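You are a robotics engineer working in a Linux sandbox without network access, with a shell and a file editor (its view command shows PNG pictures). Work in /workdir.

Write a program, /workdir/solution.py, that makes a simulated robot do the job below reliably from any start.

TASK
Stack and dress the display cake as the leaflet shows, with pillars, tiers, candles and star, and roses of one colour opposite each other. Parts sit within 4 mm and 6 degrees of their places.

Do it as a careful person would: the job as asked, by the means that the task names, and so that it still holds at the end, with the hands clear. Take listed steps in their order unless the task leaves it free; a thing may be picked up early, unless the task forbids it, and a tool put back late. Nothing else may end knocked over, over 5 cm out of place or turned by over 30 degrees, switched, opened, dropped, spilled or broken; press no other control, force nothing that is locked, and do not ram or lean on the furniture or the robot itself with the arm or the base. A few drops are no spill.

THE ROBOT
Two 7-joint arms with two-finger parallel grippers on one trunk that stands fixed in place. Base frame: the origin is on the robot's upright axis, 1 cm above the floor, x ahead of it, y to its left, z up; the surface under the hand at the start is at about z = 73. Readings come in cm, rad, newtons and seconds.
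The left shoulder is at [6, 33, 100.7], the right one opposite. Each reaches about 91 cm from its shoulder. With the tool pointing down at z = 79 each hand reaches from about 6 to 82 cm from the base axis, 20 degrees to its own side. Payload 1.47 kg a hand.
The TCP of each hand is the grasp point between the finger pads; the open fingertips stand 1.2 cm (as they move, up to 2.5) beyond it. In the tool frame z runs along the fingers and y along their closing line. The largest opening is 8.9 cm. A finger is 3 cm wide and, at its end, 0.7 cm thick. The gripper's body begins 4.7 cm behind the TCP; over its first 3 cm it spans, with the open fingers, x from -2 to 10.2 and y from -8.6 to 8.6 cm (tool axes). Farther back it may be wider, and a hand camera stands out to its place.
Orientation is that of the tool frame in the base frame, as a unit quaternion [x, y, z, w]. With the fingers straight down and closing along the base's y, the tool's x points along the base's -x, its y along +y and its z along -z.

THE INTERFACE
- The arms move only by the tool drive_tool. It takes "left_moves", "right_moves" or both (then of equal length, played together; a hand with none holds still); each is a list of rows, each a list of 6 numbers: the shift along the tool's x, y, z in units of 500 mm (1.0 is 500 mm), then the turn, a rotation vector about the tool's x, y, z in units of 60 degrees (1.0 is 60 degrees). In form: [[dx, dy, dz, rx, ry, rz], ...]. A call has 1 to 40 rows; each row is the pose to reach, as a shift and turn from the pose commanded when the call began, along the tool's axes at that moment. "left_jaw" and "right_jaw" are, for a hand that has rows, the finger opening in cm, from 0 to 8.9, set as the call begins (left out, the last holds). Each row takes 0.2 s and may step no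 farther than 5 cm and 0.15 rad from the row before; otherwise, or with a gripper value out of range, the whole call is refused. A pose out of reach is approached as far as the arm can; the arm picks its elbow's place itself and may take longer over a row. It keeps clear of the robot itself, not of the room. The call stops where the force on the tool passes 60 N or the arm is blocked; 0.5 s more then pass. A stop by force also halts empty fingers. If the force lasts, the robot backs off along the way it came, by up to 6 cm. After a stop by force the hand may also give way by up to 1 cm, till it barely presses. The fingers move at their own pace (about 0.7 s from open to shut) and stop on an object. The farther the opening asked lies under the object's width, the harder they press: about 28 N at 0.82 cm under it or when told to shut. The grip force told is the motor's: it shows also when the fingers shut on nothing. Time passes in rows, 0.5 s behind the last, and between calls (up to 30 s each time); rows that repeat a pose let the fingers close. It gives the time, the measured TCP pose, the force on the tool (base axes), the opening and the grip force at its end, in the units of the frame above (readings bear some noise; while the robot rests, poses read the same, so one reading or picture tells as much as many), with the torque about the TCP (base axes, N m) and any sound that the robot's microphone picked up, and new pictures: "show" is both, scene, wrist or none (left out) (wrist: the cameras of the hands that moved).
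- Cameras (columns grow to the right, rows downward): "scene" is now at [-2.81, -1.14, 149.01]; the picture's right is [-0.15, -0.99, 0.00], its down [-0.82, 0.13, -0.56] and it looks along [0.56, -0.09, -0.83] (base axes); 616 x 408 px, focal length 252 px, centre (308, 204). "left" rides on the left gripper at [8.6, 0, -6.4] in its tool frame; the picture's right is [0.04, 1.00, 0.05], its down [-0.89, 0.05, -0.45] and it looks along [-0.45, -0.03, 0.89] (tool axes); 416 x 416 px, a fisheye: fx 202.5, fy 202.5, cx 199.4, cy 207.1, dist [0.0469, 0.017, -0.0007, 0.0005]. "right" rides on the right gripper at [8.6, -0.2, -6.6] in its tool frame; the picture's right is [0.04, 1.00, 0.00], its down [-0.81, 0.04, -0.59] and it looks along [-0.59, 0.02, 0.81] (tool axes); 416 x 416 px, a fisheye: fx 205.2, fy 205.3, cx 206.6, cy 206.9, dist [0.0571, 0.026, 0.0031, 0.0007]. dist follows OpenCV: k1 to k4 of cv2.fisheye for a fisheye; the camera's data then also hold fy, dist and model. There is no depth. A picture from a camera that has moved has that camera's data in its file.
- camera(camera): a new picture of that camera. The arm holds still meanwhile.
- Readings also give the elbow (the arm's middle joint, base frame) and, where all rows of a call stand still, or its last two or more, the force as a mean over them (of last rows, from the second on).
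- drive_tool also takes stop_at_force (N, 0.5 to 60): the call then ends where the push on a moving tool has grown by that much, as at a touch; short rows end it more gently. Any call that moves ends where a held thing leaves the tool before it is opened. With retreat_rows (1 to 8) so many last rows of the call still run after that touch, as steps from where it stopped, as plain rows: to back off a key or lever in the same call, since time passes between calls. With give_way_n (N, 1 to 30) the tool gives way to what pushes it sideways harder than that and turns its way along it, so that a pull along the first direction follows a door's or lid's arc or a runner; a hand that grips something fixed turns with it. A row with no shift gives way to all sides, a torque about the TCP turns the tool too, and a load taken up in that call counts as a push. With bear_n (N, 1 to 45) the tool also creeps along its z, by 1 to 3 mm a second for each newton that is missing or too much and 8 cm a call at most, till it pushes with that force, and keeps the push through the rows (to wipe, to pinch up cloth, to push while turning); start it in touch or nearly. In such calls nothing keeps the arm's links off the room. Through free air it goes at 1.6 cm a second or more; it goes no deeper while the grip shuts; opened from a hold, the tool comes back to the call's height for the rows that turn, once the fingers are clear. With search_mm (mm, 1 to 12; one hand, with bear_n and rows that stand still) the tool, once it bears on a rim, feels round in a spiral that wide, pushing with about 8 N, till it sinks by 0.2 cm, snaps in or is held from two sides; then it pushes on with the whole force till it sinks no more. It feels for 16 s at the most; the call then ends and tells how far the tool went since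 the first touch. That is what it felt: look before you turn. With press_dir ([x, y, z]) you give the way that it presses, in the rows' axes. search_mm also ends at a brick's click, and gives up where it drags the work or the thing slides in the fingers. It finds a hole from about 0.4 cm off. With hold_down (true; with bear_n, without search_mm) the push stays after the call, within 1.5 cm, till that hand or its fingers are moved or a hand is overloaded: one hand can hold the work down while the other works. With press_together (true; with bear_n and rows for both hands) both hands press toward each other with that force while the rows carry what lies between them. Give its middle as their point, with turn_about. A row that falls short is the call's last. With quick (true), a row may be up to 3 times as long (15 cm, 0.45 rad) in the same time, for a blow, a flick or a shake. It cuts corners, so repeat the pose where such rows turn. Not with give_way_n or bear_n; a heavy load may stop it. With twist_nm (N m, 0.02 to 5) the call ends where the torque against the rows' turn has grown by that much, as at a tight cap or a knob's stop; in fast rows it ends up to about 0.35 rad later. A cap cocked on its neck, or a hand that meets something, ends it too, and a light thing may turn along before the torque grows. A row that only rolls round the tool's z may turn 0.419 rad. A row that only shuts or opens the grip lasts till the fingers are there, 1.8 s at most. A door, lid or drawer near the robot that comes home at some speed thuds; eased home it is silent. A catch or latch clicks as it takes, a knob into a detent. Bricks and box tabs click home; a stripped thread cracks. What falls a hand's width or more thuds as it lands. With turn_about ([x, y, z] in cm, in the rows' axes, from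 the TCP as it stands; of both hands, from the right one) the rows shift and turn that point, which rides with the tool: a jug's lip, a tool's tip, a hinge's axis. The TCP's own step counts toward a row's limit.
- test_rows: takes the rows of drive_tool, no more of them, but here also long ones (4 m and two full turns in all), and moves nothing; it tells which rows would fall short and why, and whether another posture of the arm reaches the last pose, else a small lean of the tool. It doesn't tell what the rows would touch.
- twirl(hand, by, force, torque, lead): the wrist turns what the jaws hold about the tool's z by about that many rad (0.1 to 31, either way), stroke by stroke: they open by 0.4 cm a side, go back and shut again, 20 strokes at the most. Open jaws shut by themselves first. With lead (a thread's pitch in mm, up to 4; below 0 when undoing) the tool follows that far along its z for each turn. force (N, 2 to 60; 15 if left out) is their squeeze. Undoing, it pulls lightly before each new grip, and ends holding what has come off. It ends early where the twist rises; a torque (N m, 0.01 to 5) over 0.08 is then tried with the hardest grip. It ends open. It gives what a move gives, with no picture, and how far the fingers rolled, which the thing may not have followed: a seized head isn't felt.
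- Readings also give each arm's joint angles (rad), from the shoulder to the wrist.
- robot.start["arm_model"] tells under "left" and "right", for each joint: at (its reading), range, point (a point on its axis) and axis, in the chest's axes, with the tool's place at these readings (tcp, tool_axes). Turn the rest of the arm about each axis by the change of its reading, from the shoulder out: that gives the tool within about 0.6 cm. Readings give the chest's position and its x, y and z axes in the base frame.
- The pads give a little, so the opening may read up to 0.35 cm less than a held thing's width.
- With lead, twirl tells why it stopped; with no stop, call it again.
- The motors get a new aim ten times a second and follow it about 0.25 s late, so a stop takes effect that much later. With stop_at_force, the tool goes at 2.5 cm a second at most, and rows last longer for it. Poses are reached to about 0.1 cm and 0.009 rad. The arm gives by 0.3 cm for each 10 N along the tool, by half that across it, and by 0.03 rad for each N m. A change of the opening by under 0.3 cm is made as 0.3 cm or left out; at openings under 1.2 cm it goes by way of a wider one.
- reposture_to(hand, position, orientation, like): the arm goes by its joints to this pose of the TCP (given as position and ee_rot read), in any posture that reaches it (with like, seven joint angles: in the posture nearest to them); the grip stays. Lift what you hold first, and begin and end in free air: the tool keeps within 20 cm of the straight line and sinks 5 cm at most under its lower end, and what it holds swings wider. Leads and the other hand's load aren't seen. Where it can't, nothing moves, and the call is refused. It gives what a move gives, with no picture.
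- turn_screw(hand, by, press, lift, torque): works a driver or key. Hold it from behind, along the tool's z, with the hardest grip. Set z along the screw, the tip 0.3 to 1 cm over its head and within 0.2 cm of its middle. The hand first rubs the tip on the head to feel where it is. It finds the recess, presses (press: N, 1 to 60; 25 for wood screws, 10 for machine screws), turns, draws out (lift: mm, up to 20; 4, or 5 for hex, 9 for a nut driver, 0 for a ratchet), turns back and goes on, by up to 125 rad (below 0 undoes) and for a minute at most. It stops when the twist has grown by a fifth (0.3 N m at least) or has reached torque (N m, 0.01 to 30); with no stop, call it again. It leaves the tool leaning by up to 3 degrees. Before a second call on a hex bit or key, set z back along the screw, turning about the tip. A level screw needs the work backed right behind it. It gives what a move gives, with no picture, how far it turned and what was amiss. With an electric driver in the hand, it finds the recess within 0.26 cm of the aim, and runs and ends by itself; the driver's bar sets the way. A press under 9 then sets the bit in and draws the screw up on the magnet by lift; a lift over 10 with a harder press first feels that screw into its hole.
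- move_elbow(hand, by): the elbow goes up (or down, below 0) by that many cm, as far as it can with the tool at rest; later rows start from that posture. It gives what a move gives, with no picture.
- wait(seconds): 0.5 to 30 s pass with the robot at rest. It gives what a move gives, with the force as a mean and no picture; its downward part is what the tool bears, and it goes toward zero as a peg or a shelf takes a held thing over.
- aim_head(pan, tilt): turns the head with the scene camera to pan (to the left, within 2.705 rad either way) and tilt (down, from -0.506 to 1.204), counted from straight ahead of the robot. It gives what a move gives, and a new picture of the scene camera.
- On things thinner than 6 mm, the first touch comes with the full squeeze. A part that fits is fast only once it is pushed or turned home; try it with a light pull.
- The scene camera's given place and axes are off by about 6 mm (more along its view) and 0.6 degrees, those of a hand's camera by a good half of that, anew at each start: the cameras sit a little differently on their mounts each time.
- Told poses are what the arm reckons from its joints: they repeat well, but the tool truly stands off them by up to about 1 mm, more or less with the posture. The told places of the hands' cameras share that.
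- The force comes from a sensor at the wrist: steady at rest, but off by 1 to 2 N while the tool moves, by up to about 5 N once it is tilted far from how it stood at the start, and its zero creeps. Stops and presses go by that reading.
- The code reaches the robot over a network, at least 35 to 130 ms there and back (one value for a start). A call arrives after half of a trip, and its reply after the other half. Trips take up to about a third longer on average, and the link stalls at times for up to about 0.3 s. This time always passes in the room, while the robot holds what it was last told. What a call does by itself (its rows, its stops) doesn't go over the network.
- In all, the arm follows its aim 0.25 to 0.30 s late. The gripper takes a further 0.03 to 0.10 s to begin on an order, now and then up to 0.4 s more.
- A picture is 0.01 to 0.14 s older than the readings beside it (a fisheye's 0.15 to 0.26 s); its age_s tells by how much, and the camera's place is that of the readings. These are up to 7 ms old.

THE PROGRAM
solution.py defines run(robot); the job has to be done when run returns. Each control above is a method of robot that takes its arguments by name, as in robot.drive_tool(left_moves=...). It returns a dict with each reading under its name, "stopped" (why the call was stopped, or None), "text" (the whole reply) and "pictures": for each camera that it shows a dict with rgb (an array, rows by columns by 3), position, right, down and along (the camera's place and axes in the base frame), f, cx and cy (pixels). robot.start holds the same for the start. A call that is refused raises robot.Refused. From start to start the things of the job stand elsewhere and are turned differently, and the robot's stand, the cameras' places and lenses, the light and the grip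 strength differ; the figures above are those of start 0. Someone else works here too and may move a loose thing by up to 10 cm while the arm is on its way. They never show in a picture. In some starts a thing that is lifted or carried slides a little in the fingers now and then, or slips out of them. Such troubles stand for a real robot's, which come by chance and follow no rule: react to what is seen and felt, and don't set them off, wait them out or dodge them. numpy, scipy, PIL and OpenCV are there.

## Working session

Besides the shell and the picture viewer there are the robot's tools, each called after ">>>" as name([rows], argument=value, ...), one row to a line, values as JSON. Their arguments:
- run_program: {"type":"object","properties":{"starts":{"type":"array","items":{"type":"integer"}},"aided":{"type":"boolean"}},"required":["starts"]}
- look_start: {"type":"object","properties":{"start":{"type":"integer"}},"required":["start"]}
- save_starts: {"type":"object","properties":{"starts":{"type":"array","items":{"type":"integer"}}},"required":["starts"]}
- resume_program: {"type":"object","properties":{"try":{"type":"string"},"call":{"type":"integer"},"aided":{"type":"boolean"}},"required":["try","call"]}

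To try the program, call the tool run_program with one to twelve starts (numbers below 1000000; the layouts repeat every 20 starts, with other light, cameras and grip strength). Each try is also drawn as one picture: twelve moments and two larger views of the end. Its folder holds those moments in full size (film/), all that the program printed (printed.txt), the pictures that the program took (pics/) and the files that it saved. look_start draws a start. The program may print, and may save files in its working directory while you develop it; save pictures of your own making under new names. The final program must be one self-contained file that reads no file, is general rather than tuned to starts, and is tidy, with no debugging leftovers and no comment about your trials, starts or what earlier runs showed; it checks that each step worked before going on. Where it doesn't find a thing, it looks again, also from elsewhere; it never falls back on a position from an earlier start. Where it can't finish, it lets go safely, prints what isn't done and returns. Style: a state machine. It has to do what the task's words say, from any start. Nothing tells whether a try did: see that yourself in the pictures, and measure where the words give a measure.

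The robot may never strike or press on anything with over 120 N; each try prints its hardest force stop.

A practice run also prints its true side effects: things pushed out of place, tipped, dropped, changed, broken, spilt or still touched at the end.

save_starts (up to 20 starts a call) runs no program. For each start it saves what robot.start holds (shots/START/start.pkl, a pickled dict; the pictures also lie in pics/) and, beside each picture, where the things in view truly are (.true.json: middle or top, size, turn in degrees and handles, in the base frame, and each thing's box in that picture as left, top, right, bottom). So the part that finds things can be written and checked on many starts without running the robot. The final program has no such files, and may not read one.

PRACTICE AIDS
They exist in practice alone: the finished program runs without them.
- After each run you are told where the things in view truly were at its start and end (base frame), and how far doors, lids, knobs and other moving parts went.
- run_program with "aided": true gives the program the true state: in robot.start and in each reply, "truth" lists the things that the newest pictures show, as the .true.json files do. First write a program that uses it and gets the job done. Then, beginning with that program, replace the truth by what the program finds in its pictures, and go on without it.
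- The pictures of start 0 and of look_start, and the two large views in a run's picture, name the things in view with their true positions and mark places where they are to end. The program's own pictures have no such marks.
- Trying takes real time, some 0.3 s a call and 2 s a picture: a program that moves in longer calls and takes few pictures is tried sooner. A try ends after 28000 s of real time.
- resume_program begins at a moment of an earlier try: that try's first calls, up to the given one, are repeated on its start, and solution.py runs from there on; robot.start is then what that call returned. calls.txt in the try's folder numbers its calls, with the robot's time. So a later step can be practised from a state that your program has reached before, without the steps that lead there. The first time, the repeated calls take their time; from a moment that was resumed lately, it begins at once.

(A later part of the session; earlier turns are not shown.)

>>> run_program(starts=[1,2,3,4,5,6,7,8,9,10,11,12], aided=true)

```text
start 1: the program ran to its end; ended at 116 s after 72 calls; force stops 0; side effects: none; picture: runs/008_start1/film.png
truly, at the start (base frame, cm): bottom cake tier middle [58.2, -5.3, 78.5], turned -91.0 degrees; cake pillar middle [41.5, 22.2, 80.0], turned -78.0 degrees; cake pillar middle [47.2, 23.1, 80.0], turned 68.0 degrees; cake pillar middle [42.5, 16.5, 80.0], turned -47.0 degrees; cake pillar middle [48.1, 17.4, 80.0], turned -58.0 degrees; yellow sugar rose middle [76.6, -25.3, 76.7], turned 45.0 degrees; red sugar rose middle [71.7, 0.3, 76.7], turned -132.0 degrees; yellow sugar rose middle [75.0, -5.9, 76.7], turned 33.0 degrees; red sugar rose middle [76.4, -31.3, 76.7], turned 26.0 degrees; middle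 cake tier middle [59.1, 18.0, 79.1], turned -69.0 degrees; top cake tier middle [39.8, 5.0, 77.2], turned -47.0 degrees; cake candle middle [57.9, -20.4, 79.8], turned 4.0 degrees; cake candle middle [57.9, -25.2, 79.8], turned -32.0 degrees; cake candle middle [63.7, -20.5, 79.8], turned -41.0 degrees; cake candle middle [63.6, -30.1, 79.8], turned 137.0 degrees; star topper middle [63.6, -25.3, 79.8], turned 31.0 degrees
truly, at the end (base frame, cm): bottom cake tier middle [58.2, -5.3, 78.5], turned -91.0 degrees; cake pillar middle [41.5, 22.2, 80.0], turned -78.0 degrees; cake pillar middle [47.2, 23.1, 80.0], turned 68.0 degrees; cake pillar middle [42.5, 16.5, 80.0], turned -47.0 degrees; cake pillar middle [48.1, 17.4, 80.0], turned -58.0 degrees; yellow sugar rose middle [76.6, -25.3, 76.7], turned 45.0 degrees; red sugar rose middle [71.7, 0.3, 76.7], turned -132.0 degrees; yellow sugar rose middle [75.0, -5.9, 76.7], turned 33.0 degrees; red sugar rose middle [76.4, -31.3, 76.7], turned 26.0 degrees; middle cake tier middle [59.1, 18.0, 79.1], turned -69.0 degrees; top cake tier middle [39.8, 5.0, 77.2], turned -47.0 degrees; cake candle middle [57.9, -20.4, 79.8], turned 4.0 degrees; cake candle middle [57.9, -25.2, 79.8], turned -32.0 degrees; cake candle middle [63.7, -20.5, 79.8], turned -41.0 degrees; cake candle middle [63.6, -30.1, 79.8], turned 137.0 degrees; star topper middle [63.6, -25.3, 79.8], turned 31.0 degrees

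start 2: the program ran to its end; ended at 116 s after 73 calls; force stops 0; side effects: none; picture: runs/008_start2/film.png
truly, at the start (base frame, cm): bottom cake tier middle [57.2, -2.9, 77.9], turned -95.0 degrees; cake pillar middle [38.0, 26.9, 79.3], turned 166.0 degrees; cake pillar middle [43.7, 27.3, 79.3], turned 109.0 degrees; cake pillar middle [38.4, 21.2, 79.3], turned 75.0 degrees; cake pillar middle [44.1, 21.6, 79.3], turned 8.0 degrees; yellow sugar rose middle [37.2, -37.7, 76.1], turned 120.0 degrees; red sugar rose middle [33.4, -8.9, 76.1], turned 123.0 degrees; yellow sugar rose middle [42.5, -9.2, 76.1], turned -159.0 degrees; red sugar rose middle [59.3, -39.7, 76.1], turned -112.0 degrees; middle cake tier middle [63.6, 19.5, 78.4], turned -80.0 degrees; top cake tier middle [42.1, 3.2, 76.5], turned 155.0 degrees; cake candle middle [52.5, -19.2, 79.1], turned -40.0 degrees; cake candle middle [53.0, -23.9, 79.1], turned 136.0 degrees; cake candle middle [58.2, -18.6, 79.1], turned -80.0 degrees; cake candle middle [59.2, -28.1, 79.1], turned -87.0 degrees; star topper middle [58.7, -23.4, 79.2], turned 168.0 degrees
truly, at the end (base frame, cm): bottom cake tier middle [57.2, -2.9, 77.9], turned -95.0 degrees; cake pillar middle [38.0, 26.9, 79.3], turned 166.0 degrees; cake pillar middle [43.7, 27.3, 79.3], turned 109.0 degrees; cake pillar middle [38.4, 21.2, 79.3], turned 75.0 degrees; cake pillar middle [44.1, 21.6, 79.3], turned 8.0 degrees; yellow sugar rose middle [37.2, -37.7, 76.1], turned 120.0 degrees; red sugar rose middle [33.4, -8.9, 76.1], turned 123.0 degrees; yellow sugar rose middle [42.5, -9.2, 76.1], turned -159.0 degrees; red sugar rose middle [59.3, -39.7, 76.1], turned -112.0 degrees; middle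 cake tier middle [63.6, 19.5, 78.4], turned -80.0 degrees; top cake tier middle [42.1, 3.2, 76.5], turned 155.0 degrees; cake candle middle [52.5, -19.2, 79.1], turned -40.0 degrees; cake candle middle [53.0, -23.9, 79.1], turned 136.0 degrees; cake candle middle [58.2, -18.6, 79.1], turned -80.0 degrees; cake candle middle [59.2, -28.1, 79.1], turned -87.0 degrees; star topper middle [58.7, -23.4, 79.2], turned 168.0 degrees

start 3: the program ran to its end; ended at 113 s after 70 calls; force stops 0; side effects: none; picture: runs/008_start3/film.png
truly, at the start (base frame, cm): bottom cake tier middle [52.0, -7.2, 76.6], turned -97.0 degrees; cake pillar middle [60.3, 14.3, 78.1], turned -75.0 degrees; cake pillar middle [66.1, 14.3, 78.1], turned -59.0 degrees; cake pillar middle [60.3, 8.5, 78.1], turned -74.0 degrees; cake pillar middle [66.1, 8.5, 78.1], turned -118.0 degrees; yellow sugar rose middle [65.5, -21.6, 74.9], turned 93.0 degrees; red sugar rose middle [34.9, -31.1, 74.9], turned 33.0 degrees; yellow sugar rose middle [29.6, -6.3, 74.9], turned -26.0 degrees; red sugar rose middle [41.8, -39.0, 74.9], turned 89.0 degrees; middle cake tier middle [45.8, 19.1, 77.2], turned -78.0 degrees; top cake tier middle [35.4, -17.2, 75.3], turned 179.0 degrees; cake candle middle [46.7, -22.7, 77.9], turned -61.0 degrees; cake candle middle [47.4, -27.4, 77.9], turned -19.0 degrees; cake candle middle [52.4, -21.9, 77.9], turned -146.0 degrees; cake candle middle [53.8, -31.4, 77.9], turned 163.0 degrees; star topper middle [53.1, -26.6, 77.9], turned -102.0 degrees
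truly, at the end (base frame, cm): bottom cake tier middle [52.0, -7.2, 76.6], turned -97.0 degrees; cake pillar middle [60.3, 14.3, 78.1], turned -75.0 degrees; cake pillar middle [66.1, 14.3, 78.1], turned -59.0 degrees; cake pillar middle [60.3, 8.5, 78.1], turned -74.0 degrees; cake pillar middle [66.1, 8.5, 78.1], turned -118.0 degrees; yellow sugar rose middle [65.5, -21.6, 74.9], turned 93.0 degrees; red sugar rose middle [34.9, -31.1, 74.9], turned 33.0 degrees; yellow sugar rose middle [29.6, -6.3, 74.9], turned -26.0 degrees; red sugar rose middle [41.8, -39.0, 74.9], turned 89.0 degrees; middle cake tier middle [45.8, 19.1, 77.2], turned -78.0 degrees; top cake tier middle [35.4, -17.2, 75.3], turned 179.0 degrees; cake candle middle [46.7, -22.7, 77.9], turned -61.0 degrees; cake candle middle [47.4, -27.4, 77.9], turned -19.0 degrees; cake candle middle [52.4, -21.9, 77.9], turned -146.0 degrees; cake candle middle [53.8, -31.4, 77.9], turned 163.0 degrees; star topper middle [53.1, -26.6, 77.9], turned -102.0 degrees

start 4: the program ran to its end; ended at 120 s after 72 calls; force stops 0; side effects: none; picture: runs/008_start4/film.png
truly, at the start (base frame, cm): bottom cake tier middle [53.3, -3.4, 76.6], turned 93.0 degrees; cake pillar middle [60.5, 22.1, 78.1], turned -78.0 degrees; cake pillar middle [66.3, 22.7, 78.1], turned 68.0 degrees; cake pillar middle [61.2, 16.4, 78.1], turned 145.0 degrees; cake pillar middle [66.9, 17.0, 78.1], turned -92.0 degrees; yellow sugar rose middle [36.2, -1.2, 74.9], turned -133.0 degrees; red sugar rose middle [62.1, -14.8, 74.9], turned 9.0 degrees; yellow sugar rose middle [42.9, -21.3, 74.9], turned 130.0 degrees; red sugar rose middle [60.0, -41.0, 74.9], turned 134.0 degrees; middle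 cake tier middle [46.7, 16.4, 77.2], turned -94.0 degrees; top cake tier middle [40.8, -29.9, 75.3], turned 97.0 degrees; cake candle middle [60.4, -21.4, 77.9], turned 64.0 degrees; cake candle middle [60.1, -26.2, 77.9], turned 135.0 degrees; cake candle middle [66.2, -21.9, 77.9], turned -37.0 degrees; cake candle middle [65.4, -31.4, 77.9], turned 123.0 degrees; star topper middle [65.8, -26.6, 77.9], turned -102.0 degrees
truly, at the end (base frame, cm): bottom cake tier middle [53.3, -3.4, 76.6], turned 93.0 degrees; cake pillar middle [60.5, 22.1, 78.1], turned -78.0 degrees; cake pillar middle [66.3, 22.7, 78.1], turned 68.0 degrees; cake pillar middle [61.2, 16.4, 78.1], turned 145.0 degrees; cake pillar middle [66.9, 17.0, 78.1], turned -92.0 degrees; yellow sugar rose middle [36.2, -1.2, 74.9], turned -133.0 degrees; red sugar rose middle [62.1, -14.8, 74.9], turned 9.0 degrees; yellow sugar rose middle [42.9, -21.3, 74.9], turned 130.0 degrees; red sugar rose middle [60.0, -41.0, 74.9], turned 134.0 degrees; middle cake tier middle [46.7, 16.4, 77.2], turned -94.0 degrees; top cake tier middle [40.8, -29.9, 75.3], turned 97.0 degrees; cake candle middle [60.4, -21.4, 77.9], turned 64.0 degrees; cake candle middle [60.1, -26.2, 77.9], turned 135.0 degrees; cake candle middle [66.2, -21.9, 77.9], turned -37.0 degrees; cake candle middle [65.4, -31.4, 77.9], turned 123.0 degrees; star topper middle [65.8, -26.6, 77.9], turned -102.0 degrees

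start 5: the program ran to its end; ended at 114 s after 76 calls; force stops 0; side effects: none; picture: runs/008_start5/film.png
truly, at the start (base frame, cm): bottom cake tier middle [61.1, -4.8, 78.0], turned -75.0 degrees; cake pillar middle [60.2, 17.0, 79.4], turned 61.0 degrees; cake pillar middle [66.0, 16.7, 79.4], turned -121.0 degrees; cake pillar middle [59.9, 11.2, 79.4], turned -59.0 degrees; cake pillar middle [65.7, 10.9, 79.4], turned 94.0 degrees; yellow sugar rose middle [45.4, 0.8, 76.2], turned 56.0 degrees; red sugar rose middle [55.2, -17.1, 76.2], turned -111.0 degrees; yellow sugar rose middle [83.9, -34.1, 76.2], turned 58.0 degrees; red sugar rose middle [40.3, -8.9, 76.2], turned 95.0 degrees; middle cake tier middle [45.0, 17.8, 78.5], turned -66.0 degrees; top cake tier middle [42.6, -19.4, 76.6], turned -110.0 degrees; cake candle middle [56.9, -22.7, 79.2], turned 114.0 degrees; cake candle middle [58.1, -27.4, 79.2], turned -43.0 degrees; cake candle middle [62.5, -21.3, 79.2], turned -18.0 degrees; cake candle middle [64.9, -30.6, 79.2], turned -173.0 degrees; star topper middle [63.7, -25.9, 79.2], turned 56.0 degrees
truly, at the end (base frame, cm): bottom cake tier middle [61.1, -4.8, 78.0], turned -75.0 degrees; cake pillar middle [60.2, 17.0, 79.4], turned 61.0 degrees; cake pillar middle [66.0, 16.7, 79.4], turned -121.0 degrees; cake pillar middle [59.9, 11.2, 79.4], turned -59.0 degrees; cake pillar middle [65.7, 10.9, 79.4], turned 94.0 degrees; yellow sugar rose middle [45.4, 0.8, 76.2], turned 56.0 degrees; red sugar rose middle [55.2, -17.1, 76.2], turned -111.0 degrees; yellow sugar rose middle [83.9, -34.1, 76.2], turned 58.0 degrees; red sugar rose middle [40.3, -8.9, 76.2], turned 95.0 degrees; middle cake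 tier middle [45.0, 17.8, 78.5], turned -66.0 degrees; top cake tier middle [42.6, -19.4, 76.6], turned -110.0 degrees; cake candle middle [56.9, -22.7, 79.2], turned 114.0 degrees; cake candle middle [58.1, -27.4, 79.2], turned -43.0 degrees; cake candle middle [62.5, -21.3, 79.2], turned -18.0 degrees; cake candle middle [64.9, -30.6, 79.2], turned -173.0 degrees; star topper middle [63.7, -25.9, 79.2], turned 56.0 degrees

start 6: the program ran to its end; ended at 122 s after 77 calls; force stops 0; side effects: none; picture: runs/008_start6/film.png
truly, at the start (base frame, cm): bottom cake tier middle [57.2, -8.9, 78.3], turned -87.0 degrees; cake pillar middle [57.6, -25.8, 79.8], turned -51.0 degrees; cake pillar middle [62.8, -28.3, 79.8], turned -169.0 degrees; cake pillar middle [55.1, -30.9, 79.8], turned -41.0 degrees; cake pillar middle [60.3, -33.5, 79.8], turned -122.0 degrees; yellow sugar rose middle [39.3, -3.6, 76.5], turned -67.0 degrees; red sugar rose middle [71.0, -8.3, 76.5], turned 166.0 degrees; yellow sugar rose middle [53.3, -45.1, 76.5], turned 171.0 degrees; red sugar rose middle [44.4, -25.9, 76.5], turned 29.0 degrees; middle cake tier middle [48.2, 15.6, 78.9], turned -48.0 degrees; top cake tier middle [37.9, -40.0, 76.9], turned -137.0 degrees; cake candle middle [69.0, 12.7, 79.5], turned 84.0 degrees; cake candle middle [65.8, 9.0, 79.5], turned 142.0 degrees; cake candle middle [73.3, 8.9, 79.5], turned 51.0 degrees; cake candle middle [67.0, 1.6, 79.5], turned 24.0 degrees; star topper middle [70.2, 5.3, 79.6], turned -37.0 degrees
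truly, at the end (base frame, cm): bottom cake tier middle [57.2, -8.9, 78.3], turned -87.0 degrees; cake pillar middle [57.6, -25.8, 79.8], turned -51.0 degrees; cake pillar middle [62.8, -28.3, 79.8], turned -169.0 degrees; cake pillar middle [55.1, -30.9, 79.8], turned -41.0 degrees; cake pillar middle [60.3, -33.5, 79.8], turned -122.0 degrees; yellow sugar rose middle [39.3, -3.6, 76.5], turned -67.0 degrees; yellow sugar rose middle [53.3, -45.1, 76.5], turned 171.0 degrees; red sugar rose middle [44.4, -25.9, 76.5], turned 29.0 degrees; middle cake tier middle [48.2, 15.6, 78.9], turned -48.0 degrees; top cake tier middle [37.9, -40.0, 76.9], turned -137.0 degrees; cake candle middle [69.0, 12.7, 79.5], turned 84.0 degrees; cake candle middle [65.8, 9.0, 79.5], turned 142.0 degrees; cake candle middle [73.3, 8.9, 79.5], turned 51.0 degrees; cake candle middle [67.0, 1.6, 79.5], turned 24.0 degrees; star topper middle [70.2, 5.3, 79.6], turned -37.0 degrees; candy stick middle [50.2, 36.7, 78.1], turned 34.0 degrees

start 7: the program ran to its end; ended at 113 s after 68 calls; force stops 0; side effects: none; picture: runs/008_start7/film.png
truly, at the start (base frame, cm): bottom cake tier middle [50.4, -1.1, 77.8], turned -105.0 degrees; cake pillar middle [48.2, 26.6, 79.5], turned -76.0 degrees; cake pillar middle [54.1, 24.3, 79.5], turned -161.0 degrees; cake pillar middle [45.9, 20.8, 79.5], turned -106.0 degrees; cake pillar middle [51.8, 18.4, 79.5], turned 150.0 degrees; yellow sugar rose middle [53.0, -40.5, 75.9], turned -5.0 degrees; red sugar rose middle [40.2, -40.5, 75.9], turned -89.0 degrees; yellow sugar rose middle [25.3, -15.9, 75.9], turned -114.0 degrees; red sugar rose middle [32.4, -14.2, 75.9], turned -10.0 degrees; middle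 cake tier middle [33.3, 20.3, 78.5], turned 92.0 degrees; top cake tier middle [32.2, -24.3, 76.3], turned 6.0 degrees; cake candle middle [49.1, -18.0, 79.2], turned 130.0 degrees; cake candle middle [48.9, -23.3, 79.2], turned 28.0 degrees; cake candle middle [55.4, -18.2, 79.2], turned 125.0 degrees; cake candle middle [55.1, -28.8, 79.2], turned -23.0 degrees; star topper middle [55.3, -23.5, 79.3], turned -107.0 degrees
truly, at the end (base frame, cm): bottom cake tier middle [50.4, -1.1, 77.8], turned -105.0 degrees; cake pillar middle [48.2, 26.6, 79.5], turned -76.0 degrees; cake pillar middle [54.1, 24.3, 79.5], turned -161.0 degrees; cake pillar middle [45.9, 20.8, 79.5], turned -106.0 degrees; cake pillar middle [51.8, 18.4, 79.5], turned 150.0 degrees; yellow sugar rose middle [53.0, -40.5, 75.9], turned -5.0 degrees; red sugar rose middle [40.2, -40.5, 75.9], turned -89.0 degrees; yellow sugar rose middle [25.3, -15.9, 75.9], turned -114.0 degrees; red sugar rose middle [32.4, -14.2, 75.9], turned -10.0 degrees; middle cake tier middle [33.3, 20.3, 78.5], turned 92.0 degrees; top cake tier middle [32.2, -24.3, 76.3], turned 6.0 degrees; cake candle middle [49.1, -18.0, 79.2], turned 130.0 degrees; cake candle middle [48.9, -23.3, 79.2], turned 28.0 degrees; cake candle middle [55.4, -18.2, 79.2], turned 125.0 degrees; cake candle middle [55.1, -28.8, 79.2], turned -23.0 degrees; star topper middle [55.3, -23.5, 79.3], turned -107.0 degrees

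start 8: the program ran to its end; ended at 116 s after 73 calls; force stops 0; side effects: none; picture: runs/008_start8/film.png
truly, at the start (base frame, cm): bottom cake tier middle [57.2, -8.9, 78.0], turned -100.0 degrees; cake pillar middle [59.5, 17.9, 79.7], turned 5.0 degrees; cake pillar middle [65.2, 20.8, 79.7], turned 179.0 degrees; cake pillar middle [62.4, 12.2, 79.7], turned 22.0 degrees; cake pillar middle [68.1, 15.1, 79.7], turned 126.0 degrees; red sugar rose middle [67.9, -24.1, 76.0], turned -52.0 degrees; yellow sugar rose middle [42.9, 5.5, 76.0], turned -9.0 degrees; red sugar rose middle [47.5, -41.6, 76.0], turned -113.0 degrees; yellow sugar rose middle [43.1, -13.0, 76.0], turned -20.0 degrees; middle cake tier middle [45.5, 19.7, 78.6], turned -73.0 degrees; top cake tier middle [38.4, -23.3, 76.5], turned -162.0 degrees; cake candle middle [53.0, -24.4, 79.4], turned 20.0 degrees; cake candle middle [53.0, -29.7, 79.4], turned 133.0 degrees; cake candle middle [59.3, -24.3, 79.4], turned 91.0 degrees; cake candle middle [59.5, -35.0, 79.4], turned -79.0 degrees; star topper middle [59.4, -29.6, 79.4], turned -14.0 degrees
truly, at the end (base frame, cm): bottom cake tier middle [57.2, -8.9, 78.0], turned -100.0 degrees; cake pillar middle [59.5, 17.9, 79.7], turned 5.0 degrees; cake pillar middle [65.2, 20.8, 79.7], turned 179.0 degrees; cake pillar middle [62.4, 12.2, 79.7], turned 22.0 degrees; cake pillar middle [68.1, 15.1, 79.7], turned 126.0 degrees; red sugar rose middle [67.9, -24.1, 76.0], turned -52.0 degrees; yellow sugar rose middle [42.9, 5.5, 76.0], turned -9.0 degrees; red sugar rose middle [47.5, -41.6, 76.0], turned -113.0 degrees; yellow sugar rose middle [43.1, -13.0, 76.0], turned -20.0 degrees; middle cake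 tier middle [45.5, 19.7, 78.6], turned -73.0 degrees; top cake tier middle [38.4, -23.3, 76.5], turned -162.0 degrees; cake candle middle [53.0, -24.4, 79.4], turned 20.0 degrees; cake candle middle [53.0, -29.7, 79.4], turned 133.0 degrees; cake candle middle [59.3, -24.3, 79.4], turned 91.0 degrees; cake candle middle [59.5, -35.0, 79.4], turned -79.0 degrees; star topper middle [59.4, -29.6, 79.4], turned -14.0 degrees

start 9: the program ran to its end; ended at 111 s after 71 calls; force stops 0; side effects: none; picture: runs/008_start9/film.png
truly, at the start (base frame, cm): bottom cake tier middle [53.0, -2.7, 77.8], turned -75.0 degrees; cake pillar middle [56.7, 25.0, 79.3], turned -74.0 degrees; cake pillar middle [62.5, 25.7, 79.3], turned 123.0 degrees; cake pillar middle [57.4, 19.2, 79.3], turned -134.0 degrees; cake pillar middle [63.2, 19.9, 79.3], turned 92.0 degrees; red sugar rose middle [70.0, 12.8, 76.0], turned -10.0 degrees; yellow sugar rose middle [39.6, -34.9, 76.0], turned -45.0 degrees; red sugar rose middle [44.9, -29.1, 76.0], turned 173.0 degrees; yellow sugar rose middle [39.0, -8.0, 76.0], turned -131.0 degrees; middle cake tier middle [46.4, 19.0, 78.3], turned 107.0 degrees; top cake tier middle [44.1, -17.1, 76.4], turned 12.0 degrees; cake candle middle [59.6, -21.1, 79.0], turned -138.0 degrees; cake candle middle [61.9, -25.4, 79.0], turned 142.0 degrees; cake candle middle [64.8, -18.4, 79.0], turned -28.0 degrees; cake candle middle [69.3, -27.0, 79.0], turned -72.0 degrees; star topper middle [67.1, -22.7, 79.1], turned 16.0 degrees
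truly, at the end (base frame, cm): bottom cake tier middle [53.0, -2.7, 77.8], turned -75.0 degrees; cake pillar middle [56.7, 25.0, 79.3], turned -74.0 degrees; cake pillar middle [62.5, 25.7, 79.3], turned 123.0 degrees; cake pillar middle [57.4, 19.2, 79.3], turned -134.0 degrees; cake pillar middle [63.2, 19.9, 79.3], turned 92.0 degrees; red sugar rose middle [70.0, 12.8, 76.0], turned -10.0 degrees; yellow sugar rose middle [39.6, -34.9, 76.0], turned -45.0 degrees; red sugar rose middle [44.9, -29.1, 76.0], turned 173.0 degrees; yellow sugar rose middle [39.0, -8.0, 76.0], turned -131.0 degrees; middle cake tier middle [46.4, 19.0, 78.3], turned 107.0 degrees; top cake tier middle [44.1, -17.1, 76.4], turned 12.0 degrees; cake candle middle [59.6, -21.1, 79.0], turned -138.0 degrees; cake candle middle [61.9, -25.4, 79.0], turned 142.0 degrees; cake candle middle [64.8, -18.4, 79.0], turned -28.0 degrees; cake candle middle [69.3, -27.0, 79.0], turned -72.0 degrees; star topper middle [67.1, -22.7, 79.1], turned 16.0 degrees

start 10: the program ran to its end; ended at 113 s after 69 calls; force stops 0; side effects: none; picture: runs/008_start10/film.png
truly, at the start (base frame, cm): bottom cake tier middle [65.3, -3.4, 78.0], turned -73.0 degrees; cake pillar middle [59.6, -22.9, 79.5], turned -86.0 degrees; cake pillar middle [65.0, -25.2, 79.5], turned 142.0 degrees; cake pillar middle [57.3, -28.2, 79.5], turned -116.0 degrees; cake pillar middle [62.6, -30.5, 79.5], turned -96.0 degrees; yellow sugar rose middle [50.4, -7.4, 76.2], turned -153.0 degrees; red sugar rose middle [50.5, -16.9, 76.2], turned 16.0 degrees; yellow sugar rose middle [54.8, -36.3, 76.2], turned 150.0 degrees; red sugar rose middle [69.8, -36.5, 76.2], turned -160.0 degrees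; middle cake tier middle [52.0, 19.4, 78.5], turned -91.0 degrees; top cake tier middle [50.6, 5.8, 76.6], turned -79.0 degrees; cake candle middle [77.1, 19.7, 79.2], turned 102.0 degrees; cake candle middle [72.6, 21.5, 79.2], turned 149.0 degrees; cake candle middle [74.9, 14.3, 79.2], turned -24.0 degrees; cake candle middle [65.9, 17.9, 79.2], turned -45.0 degrees; star topper middle [70.4, 16.1, 79.3], turned -22.0 degrees
truly, at the end (base frame, cm): bottom cake tier middle [65.3, -3.4, 78.0], turned -73.0 degrees; cake pillar middle [59.6, -22.9, 79.5], turned -86.0 degrees; cake pillar middle [65.0, -25.2, 79.5], turned 142.0 degrees; cake pillar middle [57.3, -28.2, 79.5], turned -116.0 degrees; cake pillar middle [62.6, -30.5, 79.5], turned -96.0 degrees; yellow sugar rose middle [50.4, -7.4, 76.2], turned -153.0 degrees; red sugar rose middle [50.5, -16.9, 76.2], turned 16.0 degrees; yellow sugar rose middle [54.8, -36.3, 76.2], turned 150.0 degrees; red sugar rose middle [69.8, -36.5, 76.2], turned -160.0 degrees; middle cake tier middle [52.0, 19.4, 78.5], turned -91.0 degrees; top cake tier middle [50.6, 5.8, 76.6], turned -79.0 degrees; cake candle middle [77.1, 19.7, 79.2], turned 102.0 degrees; cake candle middle [72.6, 21.5, 79.2], turned 149.0 degrees; cake candle middle [74.9, 14.3, 79.2], turned -24.0 degrees; cake candle middle [65.9, 17.9, 79.2], turned -45.0 degrees; star topper middle [70.4, 16.1, 79.3], turned -22.0 degrees

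start 11: the program ran to its end; ended at 122 s after 73 calls; force stops 0; side effects: none; picture: runs/008_start11/film.png
truly, at the start (base frame, cm): bottom cake tier middle [49.8, -4.0, 77.6], turned -91.0 degrees; cake pillar middle [41.8, -27.4, 79.3], turned -157.0 degrees; cake pillar middle [48.0, -25.6, 79.3], turned 82.0 degrees; cake pillar middle [43.6, -33.6, 79.3], turned 27.0 degrees; cake pillar middle [49.8, -31.8, 79.3], turned 43.0 degrees; red sugar rose middle [62.5, -19.0, 75.6], turned -118.0 degrees; yellow sugar rose middle [27.2, -5.5, 75.6], turned 174.0 degrees; red sugar rose middle [30.5, -14.8, 75.6], turned 80.0 degrees; yellow sugar rose middle [62.3, -25.1, 75.6], turned -137.0 degrees; middle cake tier middle [35.4, 22.3, 78.3], turned -71.0 degrees; top cake tier middle [31.1, -24.4, 76.1], turned 167.0 degrees; cake candle middle [52.7, 23.9, 79.0], turned -22.0 degrees; cake candle middle [53.1, 18.5, 79.0], turned 104.0 degrees; cake candle middle [59.2, 24.3, 79.0], turned 83.0 degrees; cake candle middle [60.0, 13.5, 79.0], turned 119.0 degrees; star topper middle [59.6, 18.9, 79.1], turned 93.0 degrees
truly, at the end (base frame, cm): bottom cake tier middle [49.8, -4.0, 77.6], turned -91.0 degrees; cake pillar middle [41.8, -27.4, 79.3], turned -157.0 degrees; cake pillar middle [48.0, -25.6, 79.3], turned 82.0 degrees; cake pillar middle [43.6, -33.6, 79.3], turned 27.0 degrees; cake pillar middle [49.8, -31.8, 79.3], turned 43.0 degrees; red sugar rose middle [62.5, -19.0, 75.6], turned -118.0 degrees; yellow sugar rose middle [27.2, -5.5, 75.6], turned 174.0 degrees; red sugar rose middle [30.5, -14.8, 75.6], turned 80.0 degrees; yellow sugar rose middle [62.3, -25.1, 75.6], turned -137.0 degrees;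 middle cake tier middle [35.4, 22.3, 78.3], turned -71.0 degrees; top cake tier middle [31.1, -24.4, 76.1], turned 167.0 degrees; cake candle middle [52.7, 23.9, 79.0], turned -22.0 degrees; cake candle middle [53.1, 18.5, 79.0], turned 104.0 degrees; cake candle middle [59.2, 24.3, 79.0], turned 83.0 degrees; cake candle middle [60.0, 13.5, 79.0], turned 119.0 degrees; star topper middle [59.6, 18.9, 79.1], turned 93.0 degrees

start 12: the program ran to its end; ended at 114 s after 69 calls; force stops 0; side effects: none; picture: runs/008_start12/film.png
truly, at the start (base frame, cm): bottom cake tier middle [64.2, 1.7, 78.8], turned -83.0 degrees; cake pillar middle [69.3, 28.2, 80.5], turned -14.0 degrees; cake pillar middle [75.5, 26.4, 80.5], turned 133.0 degrees; cake pillar middle [67.5, 22.0, 80.5], turned 87.0 degrees; cake pillar middle [73.7, 20.2, 80.5], turned -179.0 degrees; red sugar rose middle [68.1, -36.7, 76.8], turned 26.0 degrees; yellow sugar rose middle [55.1, -40.8, 76.8], turned 28.0 degrees; red sugar rose middle [62.7, -38.9, 76.8], turned 105.0 degrees; yellow sugar rose middle [54.4, -31.9, 76.8], turned -21.0 degrees; middle cake tier middle [52.9, 25.2, 79.4], turned -62.0 degrees; top cake tier middle [45.9, -13.6, 77.3], turned 72.0 degrees; cake candle middle [63.3, -17.3, 80.2], turned 97.0 degrees; cake candle middle [64.4, -22.6, 80.2], turned -10.0 degrees; cake candle middle [69.6, -16.0, 80.2], turned 56.0 degrees; cake candle middle [71.8, -26.6, 80.2], turned 175.0 degrees; star topper middle [70.7, -21.3, 80.3], turned -91.0 degrees
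truly, at the end (base frame, cm): bottom cake tier middle [64.2, 1.7, 78.8], turned -83.0 degrees; cake pillar middle [69.3, 28.2, 80.5], turned -14.0 degrees; cake pillar middle [75.5, 26.4, 80.5], turned 133.0 degrees; cake pillar middle [67.5, 22.0, 80.5], turned 87.0 degrees; cake pillar middle [73.7, 20.2, 80.5], turned -179.0 degrees; red sugar rose middle [68.1, -36.7, 76.8], turned 26.0 degrees; yellow sugar rose middle [55.1, -40.8, 76.8], turned 28.0 degrees; red sugar rose middle [62.7, -38.9, 76.8], turned 105.0 degrees; yellow sugar rose middle [54.4, -31.9, 76.8], turned -21.0 degrees; middle cake tier middle [52.9, 25.2, 79.4], turned -62.0 degrees; top cake tier middle [45.9, -13.6, 77.3], turned 72.0 degrees; cake candle middle [63.3, -17.3, 80.2], turned 97.0 degrees; cake candle middle [64.4, -22.6, 80.2], turned -10.0 degrees; cake candle middle [69.6, -16.0, 80.2], turned 56.0 degrees; cake candle middle [71.8, -26.6, 80.2], turned 175.0 degrees; star topper middle [70.7, -21.3, 80.3], turned -91.0 degrees
```

```bash
cd /workdir/dev && python logs.py $(for i in 1 2 3 4 5 6 7 8 9 10 11 12; do printf "008_start$i,"; done | sed 's/,$//') 'over (scene|right)' 6 0.78
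```

```text
(no output)
```

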